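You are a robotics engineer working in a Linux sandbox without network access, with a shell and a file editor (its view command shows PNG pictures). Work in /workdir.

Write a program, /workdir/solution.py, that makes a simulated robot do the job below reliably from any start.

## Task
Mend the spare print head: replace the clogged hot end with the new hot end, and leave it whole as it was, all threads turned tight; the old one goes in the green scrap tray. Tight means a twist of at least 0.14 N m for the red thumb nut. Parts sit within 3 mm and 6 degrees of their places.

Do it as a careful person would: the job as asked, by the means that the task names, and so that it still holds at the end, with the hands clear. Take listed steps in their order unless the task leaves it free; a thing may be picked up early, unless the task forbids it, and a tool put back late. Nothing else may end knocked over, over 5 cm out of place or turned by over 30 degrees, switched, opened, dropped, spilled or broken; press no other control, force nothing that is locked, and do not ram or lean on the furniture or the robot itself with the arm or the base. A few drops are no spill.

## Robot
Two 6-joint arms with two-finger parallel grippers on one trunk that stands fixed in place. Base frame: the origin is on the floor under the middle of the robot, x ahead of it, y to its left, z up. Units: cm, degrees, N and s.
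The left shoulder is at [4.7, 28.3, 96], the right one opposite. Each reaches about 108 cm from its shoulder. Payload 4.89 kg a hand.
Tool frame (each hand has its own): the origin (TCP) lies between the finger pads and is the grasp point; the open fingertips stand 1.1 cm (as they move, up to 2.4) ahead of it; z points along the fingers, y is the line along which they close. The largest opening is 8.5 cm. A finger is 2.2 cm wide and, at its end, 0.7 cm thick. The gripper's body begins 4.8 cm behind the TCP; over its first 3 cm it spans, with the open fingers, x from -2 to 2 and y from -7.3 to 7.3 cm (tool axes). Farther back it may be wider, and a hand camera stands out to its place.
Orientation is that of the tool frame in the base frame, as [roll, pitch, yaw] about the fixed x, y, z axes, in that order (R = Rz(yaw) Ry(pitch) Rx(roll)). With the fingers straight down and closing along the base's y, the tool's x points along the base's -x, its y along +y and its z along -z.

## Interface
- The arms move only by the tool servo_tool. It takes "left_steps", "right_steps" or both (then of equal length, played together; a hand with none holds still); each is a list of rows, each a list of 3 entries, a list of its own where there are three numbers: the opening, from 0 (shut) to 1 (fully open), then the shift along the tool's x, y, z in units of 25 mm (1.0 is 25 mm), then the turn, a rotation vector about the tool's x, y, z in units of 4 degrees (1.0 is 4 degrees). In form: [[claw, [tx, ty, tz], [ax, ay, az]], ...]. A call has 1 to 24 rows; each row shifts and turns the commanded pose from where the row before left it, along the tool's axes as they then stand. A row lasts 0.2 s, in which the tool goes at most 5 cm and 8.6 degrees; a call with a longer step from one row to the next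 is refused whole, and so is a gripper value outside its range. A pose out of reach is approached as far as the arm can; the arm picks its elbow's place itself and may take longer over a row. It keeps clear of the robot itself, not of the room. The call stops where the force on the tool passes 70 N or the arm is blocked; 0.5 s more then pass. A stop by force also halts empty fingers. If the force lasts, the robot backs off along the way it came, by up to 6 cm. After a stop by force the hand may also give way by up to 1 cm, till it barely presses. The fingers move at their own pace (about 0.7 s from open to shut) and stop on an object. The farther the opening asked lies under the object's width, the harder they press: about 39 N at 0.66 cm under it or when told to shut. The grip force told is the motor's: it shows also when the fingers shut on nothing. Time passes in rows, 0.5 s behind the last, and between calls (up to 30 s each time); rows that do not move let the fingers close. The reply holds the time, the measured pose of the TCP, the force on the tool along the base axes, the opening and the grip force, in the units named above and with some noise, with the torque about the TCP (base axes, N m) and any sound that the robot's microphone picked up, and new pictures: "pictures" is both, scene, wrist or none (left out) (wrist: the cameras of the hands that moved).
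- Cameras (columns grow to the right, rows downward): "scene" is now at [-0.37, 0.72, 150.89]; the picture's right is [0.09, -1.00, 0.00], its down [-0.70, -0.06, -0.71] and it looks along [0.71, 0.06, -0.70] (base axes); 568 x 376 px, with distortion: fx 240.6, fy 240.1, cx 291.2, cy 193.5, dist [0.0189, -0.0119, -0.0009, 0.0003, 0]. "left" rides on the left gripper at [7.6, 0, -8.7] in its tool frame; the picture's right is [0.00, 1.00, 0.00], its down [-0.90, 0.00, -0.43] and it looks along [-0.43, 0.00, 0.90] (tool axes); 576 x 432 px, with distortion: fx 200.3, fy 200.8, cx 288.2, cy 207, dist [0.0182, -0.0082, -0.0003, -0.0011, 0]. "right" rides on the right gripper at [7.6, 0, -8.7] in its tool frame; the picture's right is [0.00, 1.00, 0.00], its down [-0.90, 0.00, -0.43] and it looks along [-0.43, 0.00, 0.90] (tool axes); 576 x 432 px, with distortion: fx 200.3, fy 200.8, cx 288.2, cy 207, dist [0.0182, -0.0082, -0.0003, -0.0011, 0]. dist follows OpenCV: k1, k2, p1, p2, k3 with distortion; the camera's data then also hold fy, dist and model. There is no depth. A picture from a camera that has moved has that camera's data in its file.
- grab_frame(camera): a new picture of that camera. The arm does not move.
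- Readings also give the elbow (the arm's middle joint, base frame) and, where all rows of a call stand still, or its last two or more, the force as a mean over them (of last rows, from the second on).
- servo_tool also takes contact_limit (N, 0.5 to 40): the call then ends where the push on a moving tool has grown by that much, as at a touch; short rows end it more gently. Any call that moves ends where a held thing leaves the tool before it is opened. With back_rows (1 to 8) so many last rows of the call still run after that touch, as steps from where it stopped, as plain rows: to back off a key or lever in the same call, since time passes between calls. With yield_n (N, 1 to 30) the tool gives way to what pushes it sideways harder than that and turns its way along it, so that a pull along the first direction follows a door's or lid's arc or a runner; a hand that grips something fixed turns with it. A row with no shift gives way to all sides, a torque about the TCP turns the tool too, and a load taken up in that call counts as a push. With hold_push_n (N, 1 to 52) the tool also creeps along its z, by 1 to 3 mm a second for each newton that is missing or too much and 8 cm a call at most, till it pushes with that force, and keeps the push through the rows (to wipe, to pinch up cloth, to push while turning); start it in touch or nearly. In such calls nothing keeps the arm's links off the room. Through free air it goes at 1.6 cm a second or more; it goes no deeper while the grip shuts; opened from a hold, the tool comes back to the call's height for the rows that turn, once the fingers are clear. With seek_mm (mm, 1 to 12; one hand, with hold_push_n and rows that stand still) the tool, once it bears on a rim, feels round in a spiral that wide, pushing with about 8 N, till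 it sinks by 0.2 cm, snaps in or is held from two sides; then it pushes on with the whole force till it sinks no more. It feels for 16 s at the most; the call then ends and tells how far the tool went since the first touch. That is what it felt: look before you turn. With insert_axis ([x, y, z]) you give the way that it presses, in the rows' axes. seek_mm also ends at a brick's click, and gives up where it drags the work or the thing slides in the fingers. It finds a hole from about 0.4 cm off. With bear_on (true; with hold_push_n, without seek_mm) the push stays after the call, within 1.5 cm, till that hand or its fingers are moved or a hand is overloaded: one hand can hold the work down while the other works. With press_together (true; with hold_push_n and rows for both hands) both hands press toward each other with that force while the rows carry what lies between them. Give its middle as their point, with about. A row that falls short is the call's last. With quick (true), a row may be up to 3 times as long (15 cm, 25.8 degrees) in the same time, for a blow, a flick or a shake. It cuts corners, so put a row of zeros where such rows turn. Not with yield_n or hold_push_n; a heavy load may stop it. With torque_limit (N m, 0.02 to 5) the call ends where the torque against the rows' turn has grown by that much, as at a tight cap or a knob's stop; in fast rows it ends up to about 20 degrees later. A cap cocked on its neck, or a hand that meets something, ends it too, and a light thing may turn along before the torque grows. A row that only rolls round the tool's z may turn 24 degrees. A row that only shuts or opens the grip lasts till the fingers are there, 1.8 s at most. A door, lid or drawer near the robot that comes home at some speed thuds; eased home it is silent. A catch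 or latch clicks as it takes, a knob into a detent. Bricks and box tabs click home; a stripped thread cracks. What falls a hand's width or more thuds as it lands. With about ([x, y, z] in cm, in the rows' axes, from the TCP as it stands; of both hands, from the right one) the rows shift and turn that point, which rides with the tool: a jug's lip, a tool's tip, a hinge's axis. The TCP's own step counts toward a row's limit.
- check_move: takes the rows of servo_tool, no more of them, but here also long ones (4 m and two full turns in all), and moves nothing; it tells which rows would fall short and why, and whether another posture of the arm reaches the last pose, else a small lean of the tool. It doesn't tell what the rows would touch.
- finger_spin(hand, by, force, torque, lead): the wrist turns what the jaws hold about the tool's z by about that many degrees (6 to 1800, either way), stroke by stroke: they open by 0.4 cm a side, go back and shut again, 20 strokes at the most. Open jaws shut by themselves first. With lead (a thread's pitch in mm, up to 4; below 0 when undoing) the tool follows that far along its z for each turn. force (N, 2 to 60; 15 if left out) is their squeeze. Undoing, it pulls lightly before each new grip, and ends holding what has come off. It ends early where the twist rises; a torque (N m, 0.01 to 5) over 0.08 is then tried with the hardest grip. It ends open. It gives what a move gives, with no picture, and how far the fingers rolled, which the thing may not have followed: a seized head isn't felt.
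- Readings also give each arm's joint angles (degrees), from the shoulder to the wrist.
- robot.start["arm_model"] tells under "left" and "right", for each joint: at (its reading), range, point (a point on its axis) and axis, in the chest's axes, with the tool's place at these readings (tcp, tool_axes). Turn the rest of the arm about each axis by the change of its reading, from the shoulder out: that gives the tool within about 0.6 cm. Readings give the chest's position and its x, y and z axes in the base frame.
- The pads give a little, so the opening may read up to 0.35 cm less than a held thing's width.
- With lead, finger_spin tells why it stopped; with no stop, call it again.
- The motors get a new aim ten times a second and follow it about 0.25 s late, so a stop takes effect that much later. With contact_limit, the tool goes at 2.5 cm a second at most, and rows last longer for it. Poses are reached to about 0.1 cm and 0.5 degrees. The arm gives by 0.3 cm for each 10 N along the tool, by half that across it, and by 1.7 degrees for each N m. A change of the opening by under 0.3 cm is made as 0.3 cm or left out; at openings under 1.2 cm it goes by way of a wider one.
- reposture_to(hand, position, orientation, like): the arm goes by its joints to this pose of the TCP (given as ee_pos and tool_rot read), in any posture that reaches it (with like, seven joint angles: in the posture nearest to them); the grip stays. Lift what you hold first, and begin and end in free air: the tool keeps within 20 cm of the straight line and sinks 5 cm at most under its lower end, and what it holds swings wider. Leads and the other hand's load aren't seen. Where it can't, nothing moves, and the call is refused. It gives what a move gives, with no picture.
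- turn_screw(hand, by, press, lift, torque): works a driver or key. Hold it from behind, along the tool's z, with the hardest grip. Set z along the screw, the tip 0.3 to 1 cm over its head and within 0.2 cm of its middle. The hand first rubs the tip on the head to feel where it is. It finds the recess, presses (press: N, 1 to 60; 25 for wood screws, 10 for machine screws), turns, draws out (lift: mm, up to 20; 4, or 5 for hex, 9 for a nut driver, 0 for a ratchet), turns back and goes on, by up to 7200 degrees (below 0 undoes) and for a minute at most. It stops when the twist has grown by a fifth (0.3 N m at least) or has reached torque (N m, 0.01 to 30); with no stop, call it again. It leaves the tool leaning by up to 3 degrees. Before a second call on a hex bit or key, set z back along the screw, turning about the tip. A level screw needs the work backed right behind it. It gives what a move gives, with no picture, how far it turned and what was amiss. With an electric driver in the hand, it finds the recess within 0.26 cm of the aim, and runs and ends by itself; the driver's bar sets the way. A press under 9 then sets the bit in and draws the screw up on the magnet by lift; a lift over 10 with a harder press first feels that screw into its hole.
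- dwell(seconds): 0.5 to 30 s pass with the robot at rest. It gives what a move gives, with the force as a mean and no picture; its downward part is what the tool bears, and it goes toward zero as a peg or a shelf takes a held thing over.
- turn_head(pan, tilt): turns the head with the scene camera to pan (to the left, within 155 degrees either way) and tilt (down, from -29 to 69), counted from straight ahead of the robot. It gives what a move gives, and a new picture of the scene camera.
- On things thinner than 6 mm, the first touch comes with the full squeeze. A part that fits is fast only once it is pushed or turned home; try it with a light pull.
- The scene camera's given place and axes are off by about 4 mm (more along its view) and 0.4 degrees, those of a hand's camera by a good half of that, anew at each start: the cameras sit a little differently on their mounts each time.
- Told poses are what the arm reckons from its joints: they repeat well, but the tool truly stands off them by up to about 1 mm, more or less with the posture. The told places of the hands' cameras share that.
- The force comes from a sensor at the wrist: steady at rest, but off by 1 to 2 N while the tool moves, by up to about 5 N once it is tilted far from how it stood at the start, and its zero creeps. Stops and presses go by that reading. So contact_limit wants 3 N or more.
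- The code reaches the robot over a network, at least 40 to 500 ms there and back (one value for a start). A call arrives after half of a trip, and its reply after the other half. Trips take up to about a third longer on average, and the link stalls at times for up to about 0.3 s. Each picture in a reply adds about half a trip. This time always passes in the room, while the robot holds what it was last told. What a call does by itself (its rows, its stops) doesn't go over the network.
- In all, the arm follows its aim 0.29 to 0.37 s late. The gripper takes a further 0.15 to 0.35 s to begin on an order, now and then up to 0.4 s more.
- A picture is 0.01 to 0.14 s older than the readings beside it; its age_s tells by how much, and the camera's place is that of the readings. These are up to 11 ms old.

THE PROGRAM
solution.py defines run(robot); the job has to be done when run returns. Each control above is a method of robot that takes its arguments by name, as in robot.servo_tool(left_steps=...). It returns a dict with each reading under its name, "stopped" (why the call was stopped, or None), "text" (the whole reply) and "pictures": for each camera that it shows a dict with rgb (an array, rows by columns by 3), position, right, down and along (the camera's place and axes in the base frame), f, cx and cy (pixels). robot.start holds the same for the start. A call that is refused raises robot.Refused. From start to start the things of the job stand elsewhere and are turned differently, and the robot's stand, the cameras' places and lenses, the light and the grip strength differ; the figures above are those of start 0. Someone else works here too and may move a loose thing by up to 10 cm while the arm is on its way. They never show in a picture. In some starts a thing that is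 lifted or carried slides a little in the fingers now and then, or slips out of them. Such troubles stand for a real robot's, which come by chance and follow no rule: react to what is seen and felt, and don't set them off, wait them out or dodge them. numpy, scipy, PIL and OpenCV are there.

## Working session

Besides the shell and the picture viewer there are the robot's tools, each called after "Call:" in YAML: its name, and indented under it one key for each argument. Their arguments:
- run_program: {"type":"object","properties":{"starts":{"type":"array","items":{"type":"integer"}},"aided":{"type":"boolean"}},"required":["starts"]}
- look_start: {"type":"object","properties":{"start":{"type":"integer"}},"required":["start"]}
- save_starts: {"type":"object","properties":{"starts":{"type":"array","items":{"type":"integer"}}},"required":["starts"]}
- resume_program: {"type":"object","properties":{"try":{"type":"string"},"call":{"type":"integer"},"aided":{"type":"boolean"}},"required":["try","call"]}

Start 0 reads:
time: 0.0
left_ee_pos: [54.32, 24.05, 110.91]
left_tool_rot: [179.9, 0.0, -180.0]
left_force: [-0.2, -0.1, -0.4]
left_moment: [0.01, -0.02, -0.01]
left_width: 8.5
left_grasp_force: 0.0
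left_joint angles: [5.4, 1.0, 0.0, 93.9, 94.9, 90.1, 5.4]
left_elbow: [6.69, 41.2, 138.5]
right_ee_pos: [63.48, -32.97, 111.48]
right_tool_rot: [-180.0, 0.0, 180.0]
right_force: [0.1, 0.0, -0.2]
right_moment: [0.0, 0.02, 0.0]
right_width: 8.5
right_grasp_force: 0.1
right_joint angles: [-4.4, 10.1, 0.0, 83.0, 93.2, 90.0, -4.4]
right_elbow: [13.5, -41.9, 137.8]
chest position: [-0.01, -0.01, 96.01]
chest axes: [[1.0, 0.0, 0.0], [0.0, 1.0, 0.0], [0.0, 0.0, 1.0]]
head pan, tilt: [5.0, 44.5]
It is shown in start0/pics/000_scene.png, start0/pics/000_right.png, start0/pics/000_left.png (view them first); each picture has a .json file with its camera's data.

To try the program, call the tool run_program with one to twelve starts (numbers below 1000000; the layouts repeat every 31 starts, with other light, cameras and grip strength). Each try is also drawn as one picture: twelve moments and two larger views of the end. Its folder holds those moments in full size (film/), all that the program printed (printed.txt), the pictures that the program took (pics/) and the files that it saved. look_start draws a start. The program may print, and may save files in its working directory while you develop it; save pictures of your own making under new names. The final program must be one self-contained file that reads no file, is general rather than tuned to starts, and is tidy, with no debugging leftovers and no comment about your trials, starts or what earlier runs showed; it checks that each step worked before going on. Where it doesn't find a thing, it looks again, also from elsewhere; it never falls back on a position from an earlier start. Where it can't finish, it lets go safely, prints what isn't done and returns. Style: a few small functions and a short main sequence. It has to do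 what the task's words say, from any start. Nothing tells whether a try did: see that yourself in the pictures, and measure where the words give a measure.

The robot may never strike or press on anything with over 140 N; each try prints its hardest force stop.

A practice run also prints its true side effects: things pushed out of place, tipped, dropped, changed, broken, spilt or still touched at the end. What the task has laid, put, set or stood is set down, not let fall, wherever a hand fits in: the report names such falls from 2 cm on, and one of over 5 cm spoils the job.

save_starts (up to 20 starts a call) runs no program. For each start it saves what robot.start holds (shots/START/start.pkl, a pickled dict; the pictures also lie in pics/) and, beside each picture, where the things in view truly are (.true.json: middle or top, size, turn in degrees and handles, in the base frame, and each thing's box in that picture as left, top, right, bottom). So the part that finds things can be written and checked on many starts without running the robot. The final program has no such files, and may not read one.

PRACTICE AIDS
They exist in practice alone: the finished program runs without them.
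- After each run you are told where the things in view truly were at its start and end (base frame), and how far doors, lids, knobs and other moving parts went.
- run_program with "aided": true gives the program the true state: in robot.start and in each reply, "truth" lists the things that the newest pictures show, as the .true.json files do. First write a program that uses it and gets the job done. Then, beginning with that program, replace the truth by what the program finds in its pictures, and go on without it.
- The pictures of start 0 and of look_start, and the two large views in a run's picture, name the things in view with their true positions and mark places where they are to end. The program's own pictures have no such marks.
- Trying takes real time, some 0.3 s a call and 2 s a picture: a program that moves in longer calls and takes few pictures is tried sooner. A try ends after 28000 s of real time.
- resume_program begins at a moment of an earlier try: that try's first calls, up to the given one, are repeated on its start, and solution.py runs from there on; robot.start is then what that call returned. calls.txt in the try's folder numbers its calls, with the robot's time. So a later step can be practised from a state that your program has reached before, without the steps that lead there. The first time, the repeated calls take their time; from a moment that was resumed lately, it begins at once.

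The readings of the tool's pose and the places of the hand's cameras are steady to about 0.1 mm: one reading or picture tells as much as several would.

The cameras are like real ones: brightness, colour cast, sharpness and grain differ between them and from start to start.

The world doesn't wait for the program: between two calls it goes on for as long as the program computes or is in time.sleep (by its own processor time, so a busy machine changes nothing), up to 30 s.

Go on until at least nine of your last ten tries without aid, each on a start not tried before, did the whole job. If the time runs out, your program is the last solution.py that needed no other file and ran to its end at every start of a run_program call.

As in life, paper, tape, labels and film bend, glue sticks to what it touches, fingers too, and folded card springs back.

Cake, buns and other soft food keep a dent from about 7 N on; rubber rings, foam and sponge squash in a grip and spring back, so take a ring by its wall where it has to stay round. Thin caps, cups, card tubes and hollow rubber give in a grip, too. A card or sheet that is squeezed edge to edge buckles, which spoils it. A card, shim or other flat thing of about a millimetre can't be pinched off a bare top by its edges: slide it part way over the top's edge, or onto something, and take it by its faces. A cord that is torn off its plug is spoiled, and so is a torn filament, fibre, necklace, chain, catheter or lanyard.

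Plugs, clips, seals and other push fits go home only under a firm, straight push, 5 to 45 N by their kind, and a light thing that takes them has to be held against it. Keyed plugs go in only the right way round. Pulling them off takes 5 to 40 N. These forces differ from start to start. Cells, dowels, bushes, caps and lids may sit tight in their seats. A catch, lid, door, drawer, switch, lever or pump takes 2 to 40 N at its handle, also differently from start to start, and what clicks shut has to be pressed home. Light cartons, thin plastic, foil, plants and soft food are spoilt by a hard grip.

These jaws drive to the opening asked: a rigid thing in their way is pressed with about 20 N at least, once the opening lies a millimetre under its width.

```bash
cd /workdir; ls -laR . | head -50; cat start0/pics/*.json
```

```text
.:
total 16
drwxr-xr-x  4 agent agent 4096 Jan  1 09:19 .
drwxr-xr-x 22 root  root  4096 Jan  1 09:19 ..
drwxr-xr-x  2 agent agent 4096 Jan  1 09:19 pics
drwxr-xr-x  3 agent agent 4096 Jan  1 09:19 start0

./pics:
total 8
drwxr-xr-x 2 agent agent 4096 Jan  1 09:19 .
drwxr-xr-x 4 agent agent 4096 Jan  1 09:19 ..

./start0:
total 12
drwxr-xr-x 3 agent agent 4096 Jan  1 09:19 .
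drwxr-xr-x 4 agent agent 4096 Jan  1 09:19 ..
drwxr-xr-x 2 agent agent 4096 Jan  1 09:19 pics

./start0/pics:
total 1056
drwxr-xr-x 2 agent agent   4096 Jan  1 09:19 .
drwxr-xr-x 3 agent agent   4096 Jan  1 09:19 ..
-rw-r--r-- 1 agent agent    272 Jan  1  1970 000_left.json
-rw-r--r-- 1 agent agent 395190 Jan  1  1970 000_left.png
-rw-r--r-- 1 agent agent    274 Jan  1  1970 000_right.json
-rw-r--r-- 1 agent agent 360277 Jan  1  1970 000_right.png
-rw-r--r-- 1 agent agent    273 Jan  1  1970 000_scene.json
-rw-r--r-- 1 agent agent 299552 Jan  1  1970 000_scene.png
{"position": [46.74, 23.91, 119.72], "right": [0.0005, 1.0, 0.0025], "down": [0.9038, -0.0016, 0.4279], "along": [0.4279, 0.002, -0.9038], "f": 200.3, "cx": 288.2, "cy": 207.0, "fy": 200.8, "dist": [0.0182, -0.0082, -0.0003, -0.0011, 0], "model": "radial", "age_s": 0.046}{"position": [55.92, -32.99, 120.13], "right": [0.0008, 1.0, 0.0012], "down": [0.9034, -0.0011, 0.4287], "along": [0.4287, 0.0006, -0.9034], "f": 200.3, "cx": 288.2, "cy": 207.0, "fy": 200.8, "dist": [0.0182, -0.0082, -0.0003, -0.0011, 0], "model": "radial", "age_s": 0.034}{"position": [-0.37, 0.72, 150.89], "right": [0.0876, -0.9962, 0.0], "down": [-0.698, -0.0614, -0.7135], "along": [0.7107, 0.0625, -0.7007], "f": 240.6, "cx": 291.2, "cy": 193.5, "fy": 240.1, "dist": [0.0189, -0.0119, -0.0009, 0.0003, 0], "model": "radial", "age_s": 0.035}
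```

View /workdir/start0/pics/000_scene.png

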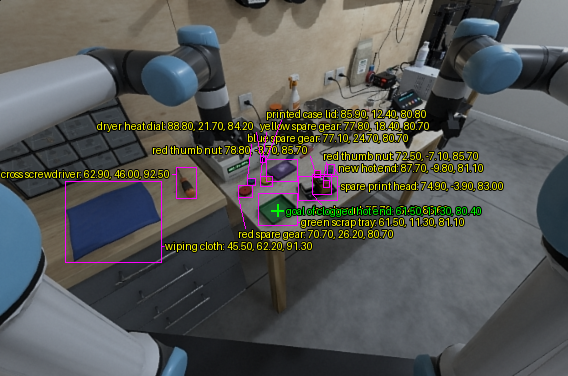

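View /workdir/start0/pics/000_right.png

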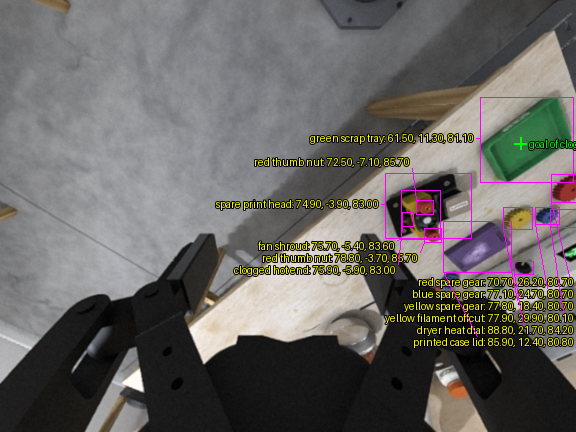

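View /workdir/start0/pics/000_left.png

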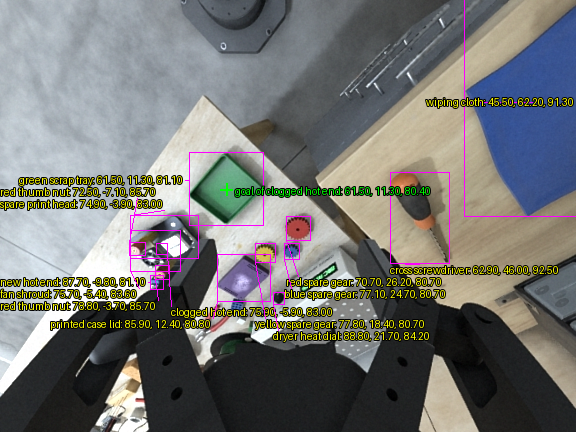

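Call:
save_starts:
  starts: [0,1,2,3,4,5,6,7,8,9,10,11,12,13,14,15,16,17,18,19]

```text
shots/0: start.pkl, pics/000_scene.true.json, pics/000_right.true.json, pics/000_left.true.json
shots/1: start.pkl, pics/000_scene.true.json, pics/000_right.true.json, pics/000_left.true.json
shots/2: start.pkl, pics/000_scene.true.json, pics/000_right.true.json, pics/000_left.true.json
shots/3: start.pkl, pics/000_scene.true.json, pics/000_right.true.json, pics/000_left.true.json
shots/4: start.pkl, pics/000_scene.true.json, pics/000_right.true.json, pics/000_left.true.json
shots/5: start.pkl, pics/000_scene.true.json, pics/000_right.true.json, pics/000_left.true.json
shots/6: start.pkl, pics/000_scene.true.json, pics/000_right.true.json, pics/000_left.true.json
shots/7: start.pkl, pics/000_scene.true.json, pics/000_right.true.json, pics/000_left.true.json
shots/8: start.pkl, pics/000_scene.true.json, pics/000_right.true.json, pics/000_left.true.json
shots/9: start.pkl, pics/000_scene.true.json, pics/000_right.true.json, pics/000_left.true.json
shots/10: start.pkl, pics/000_scene.true.json, pics/000_right.true.json, pics/000_left.true.json
shots/11: start.pkl, pics/000_scene.true.json, pics/000_right.true.json, pics/000_left.true.json
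shots/12: start.pkl, pics/000_scene.true.json, pics/000_right.true.json, pics/000_left.true.json
shots/13: start.pkl, pics/000_scene.true.json, pics/000_right.true.json, pics/000_left.true.json
shots/14: start.pkl, pics/000_scene.true.json, pics/000_right.true.json, pics/000_left.true.json
shots/15: start.pkl, pics/000_scene.true.json, pics/000_right.true.json, pics/000_left.true.json
shots/16: start.pkl, pics/000_scene.true.json, pics/000_right.true.json, pics/000_left.true.json
shots/17: start.pkl, pics/000_scene.true.json, pics/000_right.true.json, pics/000_left.true.json
shots/18: start.pkl, pics/000_scene.true.json, pics/000_right.true.json, pics/000_left.true.json
shots/19: start.pkl, pics/000_scene.true.json, pics/000_right.true.json, pics/000_left.true.json
```

Call:
save_starts:
  starts: [20,21,22,23,24,25,26,27,28,29,30]

```text
shots/20: start.pkl, pics/000_scene.true.json, pics/000_right.true.json, pics/000_left.true.json
shots/21: start.pkl, pics/000_scene.true.json, pics/000_right.true.json, pics/000_left.true.json
shots/22: start.pkl, pics/000_scene.true.json, pics/000_right.true.json, pics/000_left.true.json
shots/23: start.pkl, pics/000_scene.true.json, pics/000_right.true.json, pics/000_left.true.json
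shots/24: start.pkl, pics/000_scene.true.json, pics/000_right.true.json, pics/000_left.true.json
shots/25: start.pkl, pics/000_scene.true.json, pics/000_right.true.json, pics/000_left.true.json
shots/26: start.pkl, pics/000_scene.true.json, pics/000_right.true.json, pics/000_left.true.json
shots/27: start.pkl, pics/000_scene.true.json, pics/000_right.true.json, pics/000_left.true.json
shots/28: start.pkl, pics/000_scene.true.json, pics/000_right.true.json, pics/000_left.true.json
shots/29: start.pkl, pics/000_scene.true.json, pics/000_right.true.json, pics/000_left.true.json
shots/30: start.pkl, pics/000_scene.true.json, pics/000_right.true.json, pics/000_left.true.json
```

```bash
cd /workdir; ls shots/0 shots/0/pics; cat shots/0/pics/000_scene.true.json; echo; python3 -c "
import pickle
d=pickle.load(open('shots/0/start.pkl','rb'))
for k,v in d.items():
    if k=='pictures':
        for c,p in v.items(): print(c,{a:(b if a!='rgb' else b.shape) for a,b in p.items()})
    else: print(k,repr(v))
"; nproc; free -g; python3 -c "import cv2,scipy,numpy;print(cv2.__version__,scipy.__version__,numpy.__version__)"; pip list 2>/dev/null
```

```text
shots/0:
pics
start.pkl

shots/0/pics:
000_left.json
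000_left.png
000_left.true.json
000_right.json
000_right.png
000_right.true.json
000_scene.json
000_scene.png
000_scene.true.json
{"time_s": 0.0, "things": [{"name": "spare print head", "centre": [74.9, -3.9, 83.0], "size": [13.7, 10.4, 6.0], "yaw": -62.0, "tilt": 0, "foot_top_z": [80.0, 86.0], "box": [298, 176, 337, 200]}, {"name": "new hot end", "centre": [87.7, -9.8, 81.1], "size": [6.2, 2.4, 2.2], "yaw": 175.0, "tilt": 0, "foot_top_z": [80.0, 82.2], "box": [327, 164, 334, 174]}, {"name": "fan shroud", "centre": [75.7, -5.4, 83.6], "size": [4.2, 9.4, 4.0], "yaw": -62.0, "tilt": 0, "foot_top_z": [81.6, 85.6], "box": [312, 174, 331, 194]}, {"name": "red thumb nut", "centre": [72.5, -7.1, 85.7], "size": [2.2, 2.1, 2.2], "yaw": -62.0, "tilt": 0, "foot_top_z": [84.6, 86.8], "box": [323, 180, 329, 187]}, {"name": "red thumb nut", "centre": [78.8, -3.7, 85.7], "size": [2.2, 2.1, 2.2], "yaw": -62.0, "tilt": 0, "foot_top_z": [84.6, 86.8], "box": [314, 170, 320, 177]}, {"name": "clogged hot end", "centre": [75.9, -5.9, 83.0], "size": [6.2, 2.4, 2.2], "yaw": -62.0, "tilt": 0, "foot_top_z": [81.9, 84.1]}, {"name": "green scrap tray", "top": [61.5, 11.3, 80.4], "size": [11.0, 9.0], "yaw": -45.0}, {"name": "cross screwdriver", "centre": [62.9, 46.0, 92.5], "size": [20.4, 3.4, 3.1], "yaw": 39.0, "tilt": 0, "foot_top_z": [91.0, 94.1], "handles": [[58.5, 42.4, 92.5]], "box": [176, 167, 196, 198]}, {"name": "green scrap tray", "centre": [61.5, 11.3, 81.1], "size": [12.0, 10.0, 2.2], "yaw": -45.0, "tilt": 0, "foot_top_z": [80.0, 82.2], "box": [258, 193, 297, 225]}, {"name": "red spare gear", "centre": [70.7, 26.2, 80.7], "size": [5.6, 5.6, 1.4], "yaw": -5.0, "tilt": 0, "foot_top_z": [80.0, 81.4], "box": [238, 185, 252, 197]}, {"name": "blue spare gear", "centre": [77.1, 24.7, 80.7], "size":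 [3.6, 3.6, 1.4], "yaw": -25.0, "tilt": 0, "foot_top_z": [80.0, 81.4], "box": [247, 178, 255, 185]}, {"name": "yellow spare gear", "centre": [77.8, 18.4, 80.7], "size": [4.8, 4.8, 1.4], "yaw": -45.0, "tilt": 0, "foot_top_z": [80.0, 81.4], "box": [260, 176, 272, 186]}, {"name": "yellow filament offcut", "centre": [77.9, 29.9, 80.1], "size": [6.2, 0.6, 0.2], "yaw": -37.0, "tilt": 0, "foot_top_z": [80.0, 80.2]}, {"name": "dryer heat dial", "centre": [88.8, 21.7, 84.2], "handles": [[88.7, 21.6, 84.2]], "moves": "turns", "axis": [0.71, 0.71, 0.0], "pivot": [89.4, 22.3, 84.2], "now": 0.0, "shut_open": [0.0, 240.0], "box": [260, 156, 265, 162]}, {"name": "wiping cloth", "centre": [45.5, 62.2, 91.3], "corners": [[45.6, 78.6, 91.3], [28.5, 62.5, 91.3], [44.6, 45.6, 91.4], [61.7, 61.8, 91.3]], "top_z": 91.5, "own_corners": [[28.5, 62.5, 91.3], [44.6, 45.6, 91.4], [61.7, 61.8, 91.3], [45.6, 78.6, 91.3]], "lies_open": 1.0, "box": [65, 181, 161, 262]}, {"name": "printed case lid", "centre": [85.9, 12.4, 80.8], "size": [12.0, 8.0, 1.6], "yaw": -41.0, "tilt": 0, "foot_top_z": [80.0, 81.6], "box": [266, 159, 297, 181]}]}
stopped None
text 'time: 0.0\nleft_ee_pos: [54.32, 24.05, 110.91]\nleft_tool_rot: [179.9, 0.0, -180.0]\nleft_force: [-0.2, -0.1, -0.4]\nleft_moment: [0.01, -0.02, -0.01]\nleft_width: 8.5\nleft_grasp_force: 0.0\nleft_joint angles: [5.4, 1.0, 0.0, 93.9, 94.9, 90.1, 5.4]\nleft_elbow: [6.69, 41.2, 138.5]\nright_ee_pos: [63.48, -32.97, 111.48]\nright_tool_rot: [-180.0, 0.0, 180.0]\nright_force: [0.1, 0.0, -0.2]\nright_moment: [0.0, 0.02, 0.0]\nright_width: 8.5\nright_grasp_force: 0.1\nright_joint angles: [-4.4, 10.1, 0.0, 83.0, 93.2, 90.0, -4.4]\nright_elbow: [13.5, -41.9, 137.8]\nchest position: [-0.01, -0.01, 96.01]\nchest axes: [[1.0, 0.0, 0.0], [0.0, 1.0, 0.0], [0.0, 0.0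, 1.0]]\nhead pan, tilt: [5.0, 44.5]'
time 0.0
left_ee_pos [54.32, 24.05, 110.91]
left_tool_rot [179.9, 0.0, -180.0]
left_force [-0.2, -0.1, -0.4]
left_moment [0.01, -0.02, -0.01]
left_width 8.5
left_grasp_force 0.0
left_joint angles [5.4, 1.0, 0.0, 93.9, 94.9, 90.1, 5.4]
left_elbow [6.69, 41.2, 138.5]
right_ee_pos [63.48, -32.97, 111.48]
right_tool_rot [-180.0, 0.0, 180.0]
right_force [0.1, 0.0, -0.2]
right_moment [0.0, 0.02, 0.0]
right_width 8.5
right_grasp_force 0.1
right_joint angles [-4.4, 10.1, 0.0, 83.0, 93.2, 90.0, -4.4]
right_elbow [13.5, -41.9, 137.8]
chest position [-0.01, -0.01, 96.01]
chest axes [[1.0, 0.0, 0.0], [0.0, 1.0, 0.0], [0.0, 0.0, 1.0]]
head pan, tilt [5.0, 44.5]
scene {'position': array([ -0.37,   0.72, 150.89]), 'right': array([ 0.0876, -0.9962,  0.    ]), 'down': array([-0.698 , -0.0614, -0.7135]), 'along': array([ 0.7107,  0.0625, -0.7007]), 'f': 240.6, 'cx': 291.2, 'cy': 193.5, 'fy': 240.1, 'dist': array([ 0.0189, -0.0119, -0.0009,  0.0003,  0.    ]), 'model': 'radial', 'age_s': 0.035, 'rgb': (376, 568, 3)}
right {'position': array([ 55.92, -32.99, 120.13]), 'right': array([8.0e-04, 1.0e+00, 1.2e-03]), 'down': array([ 0.9034, -0.0011,  0.4287]), 'along': array([ 4.287e-01,  6.000e-04, -9.034e-01]), 'f': 200.3, 'cx': 288.2, 'cy': 207.0, 'fy': 200.8, 'dist': array([ 0.0182, -0.0082, -0.0003, -0.0011,  0.    ]), 'model': 'radial', 'age_s': 0.034, 'rgb': (432, 576, 3)}
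left {'position': array([ 46.74,  23.91, 119.72]), 'right': array([5.0e-04, 1.0e+00, 2.5e-03]), 'down': array([ 0.9038, -0.0016,  0.4279]), 'along': array([ 0.4279,  0.002 , -0.9038]), 'f': 200.3, 'cx': 288.2, 'cy': 207.0, 'fy': 200.8, 'dist': array([ 0.0182, -0.0082, -0.0003, -0.0011,  0.    ]), 'model': 'radial', 'age_s': 0.046, 'rgb': (432, 576, 3)}
arm_model {'left': {'at': [5.35, 1.01, 0.01, 93.89, 94.86, 90.09, 5.37], 'range': [[-170.0, 170.0], [-95.0, 112.0], [0.0, 0.0], [2.0, 164.0], [-66.0, 273.0], [-170.0, 170.0], [-175.0, 175.0]], 'point': [[6.0, 42.0, 0.0], [4.71, 28.26, 0.0], [4.71, 28.26, 0.0], [6.68, 41.23, 42.49], [45.57, 37.59, 39.14], [44.38, 24.94, 39.14], [54.33, 24.03, 29.14]], 'axis': [[0.0, 0.0, -1.0], [0.0933, 0.9956, 0.0], [0.0, 0.0, 0.0], [0.0933, 0.9956, 0.0], [-0.0933, -0.9956, 0.0], [0.9956, -0.0933, -0.0006], [0.0005, -0.0016, 1.0]], 'slides': [False, False, False, False, False, False, False], 'tcp': [54.33, 24.05, 14.93], 'tool_axes': [[-1.0, -0.0004, 0.0005], [-0.0004, 1.0, 0.0016], [-0.0005, 0.0016, -1.0]]}, 'right': {'at': [-4.38, 10.12, 0.0, 83.03, 93.18, 89.99, -4.4], 'range': [[-170.0, 170.0], [-95.0, 112.0], [0.0, 0.0], [2.0, 164.0], [-66.0, 273.0], [-170.0, 170.0], [-175.0, 175.0]], 'point': [[6.0, -42.0, 0.0], [7.05, -28.24, 0.0], [7.05, -28.24, 0.0], [13.5, -41.87, 41.84], [52.53, -44.86, 39.68], [53.5, -32.2, 39.68], [63.47, -32.96, 29.69]], 'axis': [[0.0, 0.0, 1.0], [0.0764, 0.9971, 0.0], [0.0, 0.0, 0.0], [0.0764, 0.9971, 0.0], [-0.0764, -0.9971, 0.0], [-0.9971, 0.0764, -0.0005], [0.0005, 0.0002, -1.0]], 'slides': [False, False, False, False, False, False, False], 'tcp': [63.48, -32.96, 15.48], 'tool_axes': [[-1.0, -0.0002, -0.0005], [-0.0002, 1.0, 0.0002], [0.0005, 0.0002, -1.0]]}}
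2
               total        used        free      shared  buff/cache   available
Mem:               3           0           3           0           0           3
Swap:              0           0           0
4.12.0 1.16.1 2.3.5
```

Call:
look_start:
  start: 1

```text
time: 0.0
left_ee_pos: [52.53, 19.43, 112.53]
left_tool_rot: [180.0, 0.0, -180.0]
left_force: [0.2, 0.1, 0.1]
left_moment: [-0.02, 0.03, -0.01]
left_width: 8.53
left_grasp_force: 0.1
left_joint angles: [10.8, 1.1, 0.0, 91.5, 92.6, 90.0, 10.9]
left_elbow: [6.71, 41.19, 138.5]
right_ee_pos: [51.65, -21.76, 108.3]
right_tool_rot: [179.9, 0.0, 180.0]
right_force: [0.1, 0.1, 0.1]
right_moment: [-0.01, 0.01, 0.0]
right_width: 8.53
right_grasp_force: 0.1
right_joint angles: [8.3, -0.9, 0.0, 99.7, 98.8, 89.9, 8.3]
right_elbow: [5.32, -41.39, 138.5]
chest position: [-0.01, -0.0, 96.01]
chest axes: [[1.0, 0.0, 0.0], [0.0, 1.0, 0.0], [0.0, 0.0, 1.0]]
head pan, tilt: [2.3, 43.1]
pictures: runs/003_start1/pics/000_scene.png, runs/003_start1/pics/000_right.png, runs/003_start1/pics/000_left.png
```

```bash
cd /workdir; cat > summ.py <<'E'
import json,pickle
for s in range(31):
    T={}
    nuts=[]
    for c in ['scene','left','right']:
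        for t in json.load(open(f'shots/{s}/pics/000_{c}.true.json'))['things']:
            if 'centre' not in t: continue
            if t['name']=='red thumb nut':
                if t['centre'] not in nuts: nuts.append(t['centre'])
            T.setdefault(t['name'],t)
    d=pickle.load(open(f'shots/{s}/start.pkl','rb'))
    print(s,d['head pan, tilt'],d['left_ee_pos'],d['right_ee_pos'], d['pictures']['left']['f'], d['pictures']['left']['rgb'].shape)
    for n in ['spare print head','fan shroud','clogged hot end','new hot end','green scrap tray']:
        t=T.get(n)
        print('   ',n,t and (t['centre'],t['size'],t['yaw']))
    print('    nuts',nuts)
    print('    others',[k for k in T if k not in ['spare print head','fan shroud','clogged hot end','new hot end','green scrap tray','red thumb nut']])
E
python3 summ.py
```

```text
0 [5.0, 44.5] [54.32, 24.05, 110.91] [63.48, -32.97, 111.48] 200.3 (432, 576, 3)
    spare print head ([74.9, -3.9, 83.0], [13.7, 10.4, 6.0], -62.0)
    fan shroud ([75.7, -5.4, 83.6], [4.2, 9.4, 4.0], -62.0)
    clogged hot end ([75.9, -5.9, 83.0], [6.2, 2.4, 2.2], -62.0)
    new hot end ([87.7, -9.8, 81.1], [6.2, 2.4, 2.2], 175.0)
    green scrap tray ([61.5, 11.3, 81.1], [12.0, 10.0, 2.2], -45.0)
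    nuts [[72.5, -7.1, 85.7], [78.8, -3.7, 85.7]]
    others ['cross screwdriver', 'red spare gear', 'blue spare gear', 'yellow spare gear', 'yellow filament offcut', 'dryer heat dial', 'wiping cloth', 'printed case lid']
1 [2.3, 43.1] [52.53, 19.43, 112.53] [51.65, -21.76, 108.3] 200.3 (432, 576, 3)
    spare print head ([76.8, 1.1, 83.0], [13.7, 10.4, 6.0], -38.0)
    fan shroud ([78.1, 0.1, 83.6], [4.2, 9.4, 4.0], -38.0)
    clogged hot end ([78.6, -0.3, 83.0], [6.2, 2.4, 2.2], -38.0)
    new hot end ([92.1, -16.0, 81.1], [6.2, 2.4, 2.2], 43.0)
    green scrap tray ([65.1, 14.8, 81.1], [12.0, 10.0, 2.2], -45.0)
    nuts [[75.9, -2.7, 85.7], [80.3, 2.9, 85.7]]
    others ['cross screwdriver', 'red spare gear', 'yellow spare gear', 'blue spare gear']
2 [3.8, 43.8] [60.16, 33.23, 110.89] [53.46, -16.97, 115.71] 200.3 (432, 576, 3)
    spare print head ([81.2, 6.0, 83.0], [13.7, 10.4, 6.0], -43.0)
    fan shroud ([82.4, 4.9, 83.6], [4.2, 9.4, 4.0], -43.0)
    clogged hot end ([82.9, 4.5, 83.0], [6.2, 2.4, 2.2], -43.0)
    new hot end ([79.8, -8.0, 81.1], [6.2, 2.4, 2.2], -108.0)
    green scrap tray ([61.5, 18.4, 81.1], [12.0, 10.0, 2.2], -45.0)
    nuts [[80.0, 2.2, 85.7], [84.9, 7.5, 85.7]]
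    others ['cross screwdriver', 'red spare gear', 'blue spare gear', 'yellow spare gear', 'dryer heat dial', 'printed case lid', 'wiping cloth', 'dryer start button']
3 [0.8, 41.2] [59.3, 23.63, 108.71] [60.54, -37.1, 112.41] 200.3 (432, 576, 3)
    spare print head ([81.0, -7.6, 83.0], [13.7, 10.4, 6.0], -17.0)
    fan shroud ([82.6, -8.1, 83.6], [4.2, 9.4, 4.0], -17.0)
    clogged hot end ([83.1, -8.3, 83.0], [6.2, 2.4, 2.2], -17.0)
    new hot end ([89.3, 2.8, 81.1], [6.2, 2.4, 2.2], -87.0)
    green scrap tray ([72.1, 7.8, 81.1], [12.0, 10.0, 2.2], -45.0)
    nuts [[81.5, -11.5, 85.7], [83.6, -4.7, 85.7]]
    others ['cross screwdriver', 'red spare gear', 'wiping cloth', 'blue spare gear', 'yellow filament offcut', 'yellow spare gear']
4 [-4.9, 30.5] [55.5, 28.21, 110.04] [46.37, -9.92, 115.57] 200.3 (432, 576, 3)
    spare print head ([81.5, 10.6, 83.0], [13.7, 10.4, 6.0], 20.0)
    fan shroud ([83.1, 11.1, 83.6], [4.2, 9.4, 4.0], 20.0)
    clogged hot end ([83.6, 11.3, 83.0], [6.2, 2.4, 2.2], 20.0)
    new hot end ([74.0, 0.9, 81.1], [6.2, 2.4, 2.2], -46.0)
    green scrap tray ([65.1, 21.9, 81.1], [12.0, 10.0, 2.2], -45.0)
    nuts [[84.3, 7.7, 85.7], [81.9, 14.5, 85.7]]
    others ['cross screwdriver', 'red spare gear', 'yellow spare gear', 'blue spare gear', 'printed case lid']
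5 [1.6, 35.5] [57.45, 17.58, 107.6] [53.72, -30.89, 106.35] 200.3 (432, 576, 3)
    spare print head ([87.9, -9.1, 83.0], [13.7, 10.4, 6.0], -60.0)
    fan shroud ([88.7, -10.5, 83.6], [4.2, 9.4, 4.0], -60.0)
    clogged hot end ([89.0, -11.1, 83.0], [6.2, 2.4, 2.2], -60.0)
    new hot end ([74.8, -11.8, 81.1], [6.2, 2.4, 2.2], 171.0)
    green scrap tray ([68.6, 4.3, 81.1], [12.0, 10.0, 2.2], -45.0)
    nuts [[85.6, -12.3, 85.7], [91.9, -8.8, 85.7]]
    others ['cross screwdriver', 'red spare gear', 'blue spare gear', 'yellow spare gear', 'yellow filament offcut', 'wiping cloth']
6 [0.2, 31.8] [54.22, 14.31, 113.23] [57.57, -30.33, 114.87] 200.3 (432, 576, 3)
    spare print head ([79.1, -8.0, 83.0], [13.7, 10.4, 6.0], -16.0)
    fan shroud ([80.7, -8.4, 83.6], [4.2, 9.4, 4.0], -16.0)
    clogged hot end ([81.3, -8.6, 83.0], [6.2, 2.4, 2.2], -16.0)
    new hot end ([94.2, -12.0, 81.1], [6.2, 2.4, 2.2], -6.0)
    green scrap tray ([65.1, 7.8, 81.1], [12.0, 10.0, 2.2], -45.0)
    nuts [[79.8, -11.9, 85.7], [81.7, -5.0, 85.7]]
    others ['cross screwdriver', 'red spare gear', 'yellow spare gear', 'blue spare gear', 'yellow filament offcut']
7 [7.2, 40.7] [66.85, 22.31, 106.46] [50.56, -24.11, 108.33] 200.3 (432, 576, 3)
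    spare print head ([81.9, -8.2, 83.0], [13.7, 10.4, 6.0], -49.0)
    fan shroud ([83.0, -9.4, 83.6], [4.2, 9.4, 4.0], -49.0)
    clogged hot end ([83.4, -9.9, 83.0], [6.2, 2.4, 2.2], -49.0)
    new hot end ([98.6, -17.0, 81.1], [6.2, 2.4, 2.2], 180.0)
    green scrap tray ([68.6, 4.2, 81.1], [12.0, 10.0, 2.2], -45.0)
    nuts [[80.3, -11.8, 85.7], [85.7, -7.1, 85.7]]
    others ['cross screwdriver', 'red spare gear', 'blue spare gear', 'yellow spare gear', 'dryer heat dial', 'wiping cloth', 'printed case lid', 'dryer start button']
8 [1.5, 34.0] [51.86, 21.28, 115.33] [58.36, -28.21, 107.24] 200.3 (432, 576, 3)
    spare print head ([85.3, -8.0, 83.0], [13.7, 10.4, 6.0], -40.0)
    fan shroud ([86.5, -9.1, 83.6], [4.2, 9.4, 4.0], -40.0)
    clogged hot end None
    new hot end ([95.2, -21.9, 81.1], [6.2, 2.4, 2.2], -6.0)
    green scrap tray ([65.1, 7.8, 81.1], [12.0, 10.0, 2.2], -45.0)
    nuts [[84.2, -11.8, 85.7], [88.8, -6.3, 85.7]]
    others ['cross screwdriver', 'red spare gear', 'wiping cloth']
9 [1.0, 42.2] [51.01, 23.24, 115.84] [57.55, -18.99, 106.32] 200.3 (432, 576, 3)
    spare print head ([82.6, 3.7, 83.0], [13.7, 10.4, 6.0], -50.0)
    fan shroud ([83.6, 2.5, 83.6], [4.2, 9.4, 4.0], -50.0)
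    clogged hot end None
    new hot end ([95.5, -9.6, 81.1], [6.2, 2.4, 2.2], -176.0)
    green scrap tray ([65.1, 14.8, 81.1], [12.0, 10.0, 2.2], -45.0)
    nuts [[80.9, 0.2, 85.7], [86.4, 4.8, 85.7]]
    others ['cross screwdriver', 'red spare gear']
10 [-3.0, 43.1] [61.54, 27.74, 111.06] [53.01, -27.73, 109.01] 200.3 (432, 576, 3)
    spare print head ([81.9, -2.3, 83.0], [13.7, 10.4, 6.0], -49.0)
    fan shroud ([82.9, -3.5, 83.6], [4.2, 9.4, 4.0], -49.0)
    clogged hot end ([83.3, -4.0, 83.0], [6.2, 2.4, 2.2], -49.0)
    new hot end ([93.8, -12.4, 81.1], [6.2, 2.4, 2.2], -4.0)
    green scrap tray ([68.6, 11.3, 81.1], [12.0, 10.0, 2.2], -45.0)
    nuts [[80.2, -5.9, 85.7], [85.7, -1.1, 85.7]]
    others ['cross screwdriver', 'red spare gear', 'blue spare gear', 'yellow filament offcut', 'yellow spare gear', 'wiping cloth', 'dryer heat dial']
11 [-2.6, 41.6] [60.22, 26.02, 105.26] [51.89, -21.08, 107.68] 200.3 (432, 576, 3)
    spare print head ([84.4, -4.3, 83.0], [13.7, 10.4, 6.0], -48.0)
    fan shroud ([85.5, -5.6, 83.6], [4.2, 9.4, 4.0], -48.0)
    clogged hot end ([85.9, -6.0, 83.0], [6.2, 2.4, 2.2], -48.0)
    new hot end ([92.9, -15.1, 81.1], [6.2, 2.4, 2.2], 45.0)
    green scrap tray ([75.7, 11.3, 81.1], [12.0, 10.0, 2.2], -45.0)
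    nuts [[82.8, -8.0, 85.7], [88.2, -3.2, 85.7]]
    others ['cross screwdriver', 'red spare gear', 'wiping cloth', 'blue spare gear', 'yellow spare gear']
12 [-0.7, 41.5] [52.62, 19.25, 115.3] [51.15, -22.99, 109.73] 200.3 (432, 576, 3)
    spare print head ([82.1, -5.6, 83.0], [13.7, 10.4, 6.0], -27.0)
    fan shroud ([83.6, -6.3, 83.6], [4.2, 9.4, 4.0], -27.0)
    clogged hot end ([84.1, -6.6, 83.0], [6.2, 2.4, 2.2], -27.0)
    new hot end ([97.2, -9.6, 81.1], [6.2, 2.4, 2.2], -47.0)
    green scrap tray ([72.1, 7.8, 81.1], [12.0, 10.0, 2.2], -45.0)
    nuts [[82.0, -9.5, 85.7], [85.3, -3.1, 85.7]]
    others ['cross screwdriver']
13 [4.9, 44.3] [51.44, 22.22, 115.2] [51.45, -22.37, 114.06] 200.3 (432, 576, 3)
    spare print head ([74.1, -0.4, 83.0], [13.7, 10.4, 6.0], -13.0)
    fan shroud ([75.8, -0.8, 83.6], [4.2, 9.4, 4.0], -13.0)
    clogged hot end None
    new hot end ([86.7, -7.3, 81.1], [6.2, 2.4, 2.2], -107.0)
    green scrap tray ([61.5, 11.3, 81.1], [12.0, 10.0, 2.2], -45.0)
    nuts [[74.9, -4.3, 85.7], [76.6, 2.7, 85.7]]
    others ['cross screwdriver', 'red spare gear', 'blue spare gear', 'yellow spare gear']
14 [-5.0, 43.2] [57.43, 22.0, 113.59] [67.58, -30.26, 105.85] 200.3 (432, 576, 3)
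    spare print head ([77.6, -8.5, 83.0], [13.7, 10.4, 6.0], -98.0)
    fan shroud ([77.4, -10.2, 83.6], [4.2, 9.4, 4.0], -98.0)
    clogged hot end ([77.3, -10.8, 83.0], [6.2, 2.4, 2.2], -98.0)
    new hot end ([89.0, -25.9, 81.1], [6.2, 2.4, 2.2], 48.0)
    green scrap tray ([65.1, 7.8, 81.1], [12.0, 10.0, 2.2], -45.0)
    nuts [[73.8, -9.7, 85.7], [81.0, -10.6, 85.7]]
    others ['cross screwdriver', 'red spare gear', 'blue spare gear', 'yellow spare gear', 'yellow filament offcut', 'wiping cloth']
15 [4.2, 46.2] [65.64, 36.14, 106.99] [64.63, -24.96, 105.52] 200.3 (432, 576, 3)
    spare print head ([70.0, 1.1, 83.0], [13.7, 10.4, 6.0], -18.0)
    fan shroud ([71.6, 0.6, 83.6], [4.2, 9.4, 4.0], -18.0)
    clogged hot end ([72.2, 0.4, 83.0], [6.2, 2.4, 2.2], -18.0)
    new hot end ([55.3, -3.2, 81.1], [6.2, 2.4, 2.2], 178.0)
    green scrap tray None
    nuts [[70.5, -2.8, 85.7], [72.7, 4.1, 85.7]]
    others ['cross screwdriver', 'yellow filament offcut', 'red spare gear', 'blue spare gear', 'dryer lid', 'dryer heat dial', 'yellow spare gear', 'filament dryer', 'dryer start button']
16 [3.5, 44.9] [56.37, 27.39, 111.56] [59.88, -29.03, 111.41] 200.3 (432, 576, 3)
    spare print head ([76.3, 3.4, 83.0], [13.7, 10.4, 6.0], -38.0)
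    fan shroud ([77.6, 2.4, 83.6], [4.2, 9.4, 4.0], -38.0)
    clogged hot end ([78.0, 2.0, 83.0], [6.2, 2.4, 2.2], -38.0)
    new hot end ([66.6, -5.2, 81.1], [6.2, 2.4, 2.2], 137.0)
    green scrap tray ([61.5, 11.3, 81.1], [12.0, 10.0, 2.2], -45.0)
    nuts [[75.3, -0.5, 85.7], [79.8, 5.2, 85.7]]
    others ['cross screwdriver', 'red spare gear', 'blue spare gear', 'yellow filament offcut', 'yellow spare gear', 'wiping cloth', 'dryer heat dial', 'printed case lid']
17 [-2.3, 46.4] [51.38, 22.4, 112.01] [52.81, -18.78, 112.74] 200.3 (432, 576, 3)
    spare print head ([75.7, 0.9, 83.0], [13.7, 10.4, 6.0], -45.0)
    fan shroud ([76.9, -0.3, 83.6], [4.2, 9.4, 4.0], -45.0)
    clogged hot end ([77.3, -0.7, 83.0], [6.2, 2.4, 2.2], -45.0)
    new hot end ([68.2, -4.9, 81.1], [6.2, 2.4, 2.2], -36.0)
    green scrap tray ([61.5, 11.3, 81.1], [12.0, 10.0, 2.2], -45.0)
    nuts [[74.3, -2.9, 85.7], [79.4, 2.2, 85.7]]
    others ['cross screwdriver', 'red spare gear', 'blue spare gear', 'yellow spare gear', 'yellow filament offcut']
18 [3.0, 42.8] [54.21, 13.85, 110.06] [55.6, -29.81, 110.14] 200.3 (432, 576, 3)
    spare print head ([83.5, -9.0, 83.0], [13.7, 10.4, 6.0], -44.0)
    fan shroud ([84.7, -10.1, 83.6], [4.2, 9.4, 4.0], -44.0)
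    clogged hot end None
    new hot end ([87.9, 4.4, 81.1], [6.2, 2.4, 2.2], 107.0)
    green scrap tray ([72.1, 7.8, 81.1], [12.0, 10.0, 2.2], -45.0)
    nuts [[82.2, -12.7, 85.7], [87.2, -7.6, 85.7]]
    others ['cross screwdriver', 'red spare gear']
19 [6.4, 44.6] [57.16, 20.51, 106.43] [50.52, -24.22, 112.02] 200.3 (432, 576, 3)
    spare print head ([78.1, -4.2, 83.0], [13.7, 10.4, 6.0], -59.0)
    fan shroud ([79.0, -5.6, 83.6], [4.2, 9.4, 4.0], -59.0)
    clogged hot end ([79.3, -6.1, 83.0], [6.2, 2.4, 2.2], -59.0)
    new hot end ([97.2, -14.4, 81.1], [6.2, 2.4, 2.2], 175.0)
    green scrap tray ([61.5, 11.3, 81.1], [12.0, 10.0, 2.2], -45.0)
    nuts [[75.9, -7.5, 85.7], [82.0, -3.7, 85.7]]
    others ['cross screwdriver', 'red spare gear', 'blue spare gear', 'yellow spare gear', 'yellow filament offcut', 'dryer heat dial', 'printed case lid', 'dryer start button']
20 [-0.7, 41.6] [51.78, 21.45, 111.8] [51.46, -22.24, 106.85] 200.3 (432, 576, 3)
    spare print head ([83.1, -4.1, 83.0], [13.7, 10.4, 6.0], -50.0)
    fan shroud ([84.2, -5.4, 83.6], [4.2, 9.4, 4.0], -50.0)
    clogged hot end ([84.6, -5.8, 83.0], [6.2, 2.4, 2.2], -50.0)
    new hot end ([94.7, -14.2, 81.1], [6.2, 2.4, 2.2], 81.0)
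    green scrap tray ([72.1, 7.8, 81.1], [12.0, 10.0, 2.2], -45.0)
    nuts [[81.5, -7.7, 85.7], [87.0, -3.0, 85.7]]
    others ['cross screwdriver', 'wiping cloth', 'red spare gear']
21 [-2.6, 43.9] [53.22, 17.47, 112.86] [59.23, -44.82, 115.07] 200.3 (432, 576, 3)
    spare print head ([81.1, -19.3, 83.0], [13.7, 10.4, 6.0], -7.0)
    fan shroud ([82.8, -19.5, 83.6], [4.2, 9.4, 4.0], -7.0)
    clogged hot end ([83.3, -19.6, 83.0], [6.2, 2.4, 2.2], -7.0)
    new hot end ([79.0, -1.5, 81.1], [6.2, 2.4, 2.2], 124.0)
    green scrap tray ([61.5, 4.2, 81.1], [12.0, 10.0, 2.2], -45.0)
    nuts [[82.3, -23.1, 85.7], [83.2, -15.9, 85.7]]
    others ['cross screwdriver', 'red spare gear', 'blue spare gear', 'yellow spare gear', 'yellow filament offcut', 'wiping cloth']
22 [-7.1, 33.6] [60.62, 29.02, 110.74] [51.65, -21.99, 106.37] 200.3 (432, 576, 3)
    spare print head ([79.4, -1.7, 83.0], [13.7, 10.4, 6.0], -61.0)
    fan shroud ([80.2, -3.2, 83.6], [4.2, 9.4, 4.0], -61.0)
    clogged hot end ([80.5, -3.7, 83.0], [6.2, 2.4, 2.2], -61.0)
    new hot end ([84.3, -21.5, 81.1], [6.2, 2.4, 2.2], -170.0)
    green scrap tray ([65.1, 7.8, 81.1], [12.0, 10.0, 2.2], -45.0)
    nuts [[77.0, -4.9, 85.7], [83.3, -1.4, 85.7]]
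    others ['cross screwdriver', 'red spare gear', 'blue spare gear', 'yellow filament offcut', 'wiping cloth', 'yellow spare gear', 'dryer heat dial']
23 [11.6, 41.6] [50.08, 25.12, 107.26] [60.31, -13.97, 106.55] 200.3 (432, 576, 3)
    spare print head ([83.8, 7.3, 83.0], [13.7, 10.4, 6.0], -11.0)
    fan shroud ([85.4, 7.0, 83.6], [4.2, 9.4, 4.0], -11.0)
    clogged hot end ([86.0, 6.9, 83.0], [6.2, 2.4, 2.2], -11.0)
    new hot end ([96.9, -6.7, 81.1], [6.2, 2.4, 2.2], 0.0)
    green scrap tray ([68.6, 18.4, 81.1], [12.0, 10.0, 2.2], -45.0)
    nuts [[84.7, 3.5, 85.7], [86.1, 10.6, 85.7]]
    others ['cross screwdriver', 'red spare gear', 'blue spare gear', 'yellow spare gear']
24 [-5.0, 46.5] [51.36, 22.45, 113.35] [57.0, -24.1, 114.23] 200.3 (432, 576, 3)
    spare print head ([76.5, -0.8, 83.0], [13.7, 10.4, 6.0], -23.0)
    fan shroud ([78.1, -1.5, 83.6], [4.2, 9.4, 4.0], -23.0)
    clogged hot end ([78.6, -1.7, 83.0], [6.2, 2.4, 2.2], -23.0)
    new hot end ([79.9, -18.0, 81.1], [6.2, 2.4, 2.2], 151.0)
    green scrap tray ([61.5, 11.3, 81.1], [12.0, 10.0, 2.2], -45.0)
    nuts [[76.7, -4.8, 85.7], [79.5, 1.9, 85.7]]
    others ['cross screwdriver', 'red spare gear', 'blue spare gear', 'yellow spare gear', 'yellow filament offcut']
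25 [-10.6, 43.9] [57.82, 20.64, 107.78] [55.07, -26.76, 106.54] 200.3 (432, 576, 3)
    spare print head ([82.5, -10.3, 83.0], [13.7, 10.4, 6.0], -57.0)
    fan shroud ([83.4, -11.6, 83.6], [4.2, 9.4, 4.0], -57.0)
    clogged hot end ([83.8, -12.1, 83.0], [6.2, 2.4, 2.2], -57.0)
    new hot end ([71.4, -16.5, 81.1], [6.2, 2.4, 2.2], 10.0)
    green scrap tray ([65.1, 0.7, 81.1], [12.0, 10.0, 2.2], -45.0)
    nuts [[80.4, -13.6, 85.7], [86.5, -9.7, 85.7]]
    others ['cross screwdriver', 'red spare gear', 'blue spare gear', 'wiping cloth', 'yellow filament offcut', 'yellow spare gear', 'dryer heat dial']
26 [8.5, 47.3] [51.69, 21.7, 113.94] [58.14, -26.38, 111.54] 200.3 (432, 576, 3)
    spare print head ([69.3, -2.0, 83.0], [13.7, 10.4, 6.0], -43.0)
    fan shroud ([70.6, -3.1, 83.6], [4.2, 9.4, 4.0], -43.0)
    clogged hot end ([71.0, -3.5, 83.0], [6.2, 2.4, 2.2], -43.0)
    new hot end ([72.5, 12.5, 81.1], [6.2, 2.4, 2.2], -72.0)
    green scrap tray ([58.0, 14.8, 81.1], [12.0, 10.0, 2.2], -45.0)
    nuts [[68.1, -5.7, 85.7], [73.0, -0.4, 85.7]]
    others ['cross screwdriver', 'red spare gear', 'yellow spare gear', 'blue spare gear', 'yellow filament offcut']
27 [11.8, 41.0] [66.18, 41.56, 109.43] [53.81, -15.69, 107.3] 200.3 (432, 576, 3)
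    spare print head ([81.5, 14.3, 83.0], [13.7, 10.4, 6.0], -27.0)
    fan shroud ([82.9, 13.6, 83.6], [4.2, 9.4, 4.0], -27.0)
    clogged hot end ([83.5, 13.3, 83.0], [6.2, 2.4, 2.2], -27.0)
    new hot end ([96.3, 5.7, 81.1], [6.2, 2.4, 2.2], 105.0)
    green scrap tray ([68.6, 25.5, 81.1], [12.0, 10.0, 2.2], -45.0)
    nuts [[81.3, 10.4, 85.7], [84.6, 16.8, 85.7]]
    others ['cross screwdriver', 'red spare gear', 'blue spare gear', 'yellow filament offcut', 'yellow spare gear', 'dryer heat dial', 'wiping cloth', 'printed case lid']
28 [0.8, 43.7] [52.46, 19.59, 114.15] [48.99, -27.3, 114.43] 200.3 (432, 576, 3)
    spare print head ([73.2, -2.8, 83.0], [13.7, 10.4, 6.0], -42.0)
    fan shroud ([74.4, -3.9, 83.6], [4.2, 9.4, 4.0], -42.0)
    clogged hot end None
    new hot end ([97.3, -18.8, 81.1], [6.2, 2.4, 2.2], -142.0)
    green scrap tray ([61.5, 11.3, 81.1], [12.0, 10.0, 2.2], -45.0)
    nuts [[72.0, -6.6, 85.7], [76.8, -1.3, 85.7]]
    others ['cross screwdriver', 'red spare gear', 'blue spare gear', 'yellow spare gear']
29 [-6.3, 42.5] [54.92, 11.23, 111.74] [57.85, -34.01, 114.73] 200.3 (432, 576, 3)
    spare print head ([86.7, -9.3, 83.0], [13.7, 10.4, 6.0], -20.0)
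    fan shroud ([88.3, -9.9, 83.6], [4.2, 9.4, 4.0], -20.0)
    clogged hot end None
    new hot end ([93.0, -28.1, 81.1], [6.2, 2.4, 2.2], -178.0)
    green scrap tray ([68.6, 4.2, 81.1], [12.0, 10.0, 2.2], -45.0)
    nuts [[87.1, -13.3, 85.7], [89.5, -6.5, 85.7]]
    others ['cross screwdriver', 'red spare gear', 'blue spare gear', 'yellow spare gear']
30 [3.2, 42.2] [62.11, 34.6, 109.62] [59.54, -16.28, 109.94] 200.3 (432, 576, 3)
    spare print head ([84.3, 10.6, 83.0], [13.7, 10.4, 6.0], -43.0)
    fan shroud ([85.5, 9.5, 83.6], [4.2, 9.4, 4.0], -43.0)
    clogged hot end ([86.0, 9.1, 83.0], [6.2, 2.4, 2.2], -43.0)
    new hot end ([84.9, -3.3, 81.1], [6.2, 2.4, 2.2], 158.0)
    green scrap tray ([68.6, 18.4, 81.1], [12.0, 10.0, 2.2], -45.0)
    nuts [[83.1, 6.9, 85.7], [88.0, 12.1, 85.7]]
    others ['cross screwdriver', 'red spare gear', 'blue spare gear', 'yellow filament offcut', 'yellow spare gear', 'wiping cloth', 'dryer heat dial', 'printed case lid']
```

View /workdir/runs/003_start1/pics/000_scene.png

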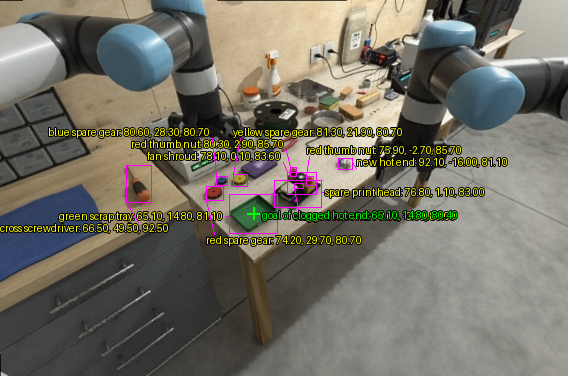

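```bash
mkdir -p /workdir/dev && cd /workdir && cat > dev/base.py <<'E'
import numpy as np, cv2, pickle
from scipy.spatial.transform import Rotation as Rot

def rz(deg): return Rot.from_euler('z', deg, degrees=True).as_matrix()
def down(yaw, lean=0.0):
    """tool straight down; tool x points along base direction yaw; lean tips fingers toward -x(tool)"""
    return rz(yaw) @ np.diag([1., -1., -1.]) @ Rot.from_euler('y', lean, degrees=True).as_matrix()

class Arm:
    def __init__(s, robot, side):
        s.robot, s.side = robot, side
        s.take(robot.start); s.claw = min(1.0, s.width/8.5)
    def take(s, r):
        s.r = r
        s.p = np.array(r[s.side+'_ee_pos'], float)
        s.R = Rot.from_euler('xyz', r[s.side+'_tool_rot'], degrees=True).as_matrix()
        s.width = r[s.side+'_width']; s.force = np.array(r[s.side+'_force']); s.moment=np.array(r[s.side+'_moment'])
        return r
    def rows(s, p, R, step=4.0, turn=8.0, claw=None):
        rv = Rot.from_matrix(s.R.T @ R).as_rotvec(degrees=True)
        d = np.asarray(p, float) - s.p
        n = max(1, int(np.ceil(np.linalg.norm(d)/step)), int(np.ceil(np.linalg.norm(rv)/turn)))
        out = []; Rk = s.R
        for k in range(n):
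            out.append([s.claw, (Rk.T @ d / n / 2.5).tolist(), (rv/n/4).tolist()])
            Rk = Rk @ Rot.from_rotvec(rv/n, degrees=True).as_matrix()
        return out
    def servo(s, rows, **kw):
        return s.take(s.robot.servo_tool(**{s.side+'_steps': rows}, **kw))
    def move(s, p, R=None, step=4.0, turn=8.0, opening=None, **kw):
        if opening is not None: s.claw = opening/8.5
        rows = s.rows(p, s.R if R is None else R, step, turn)
        for i in range(0, len(rows), 24):
            r = s.servo(rows[i:i+24], **kw)
            if r['stopped']: break
        return r
    def look(s):
        r = s.robot.grab_frame(camera=s.side)
        return r['pictures'][s.side]
def truth(r, name):
    return [t for t in r['truth'] if t['name']==name and 'centre' in t]
E
cat > dev/explore1.py <<'E'
def run(robot):
    print(type(robot.start['truth']), str(robot.start['truth'])[:500])
    T = robot.start['truth']
    if isinstance(T, dict): print(T.keys())
    a = Arm(robot,'right')
    c = np.array([75.7,-5.4,83.6]); yaw=-62
    shots=[]
    def view(cam_dir_yaw, lean, dist, c=c):
        R = down(cam_dir_yaw, lean)
        ax = R @ np.array([-0.43,0,0.903])
        cam = c - ax*dist
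        p = cam - R@np.array([7.6,0,-8.7])
        print('go',p)
        a.move([a.p[0],a.p[1],max(a.p[2],98)])
        a.move([p[0],p[1],max(p[2],98)],R)
        r=a.move(p,R)
        print(r['text'])
        r = robot.grab_frame(camera='right')
        shots.append(r['pictures']['right'])
        print(r.get('truth'))
    view(180,25,20)
    view(yaw+180,0,17)
    view(yaw+180+90,0,17)
    view(yaw+180+90,-25,17)
    view(yaw+180+180,0,17)
    view(yaw+180+180,-25,17)
    view(yaw+180+90,0,25)
    view(yaw+180,-25,17)
    view(yaw+180,0,15,np.array([87.7,-9.8,81.1]))
    view(180,0,15,np.array([87.7,-9.8,81.1]))
    view(270,0,15,np.array([87.7,-9.8,81.1]))
    pickle.dump(shots,open('shots.pkl','wb'))
E
cat dev/base.py dev/explore1.py > solution.py
```

```text
(no output)
```

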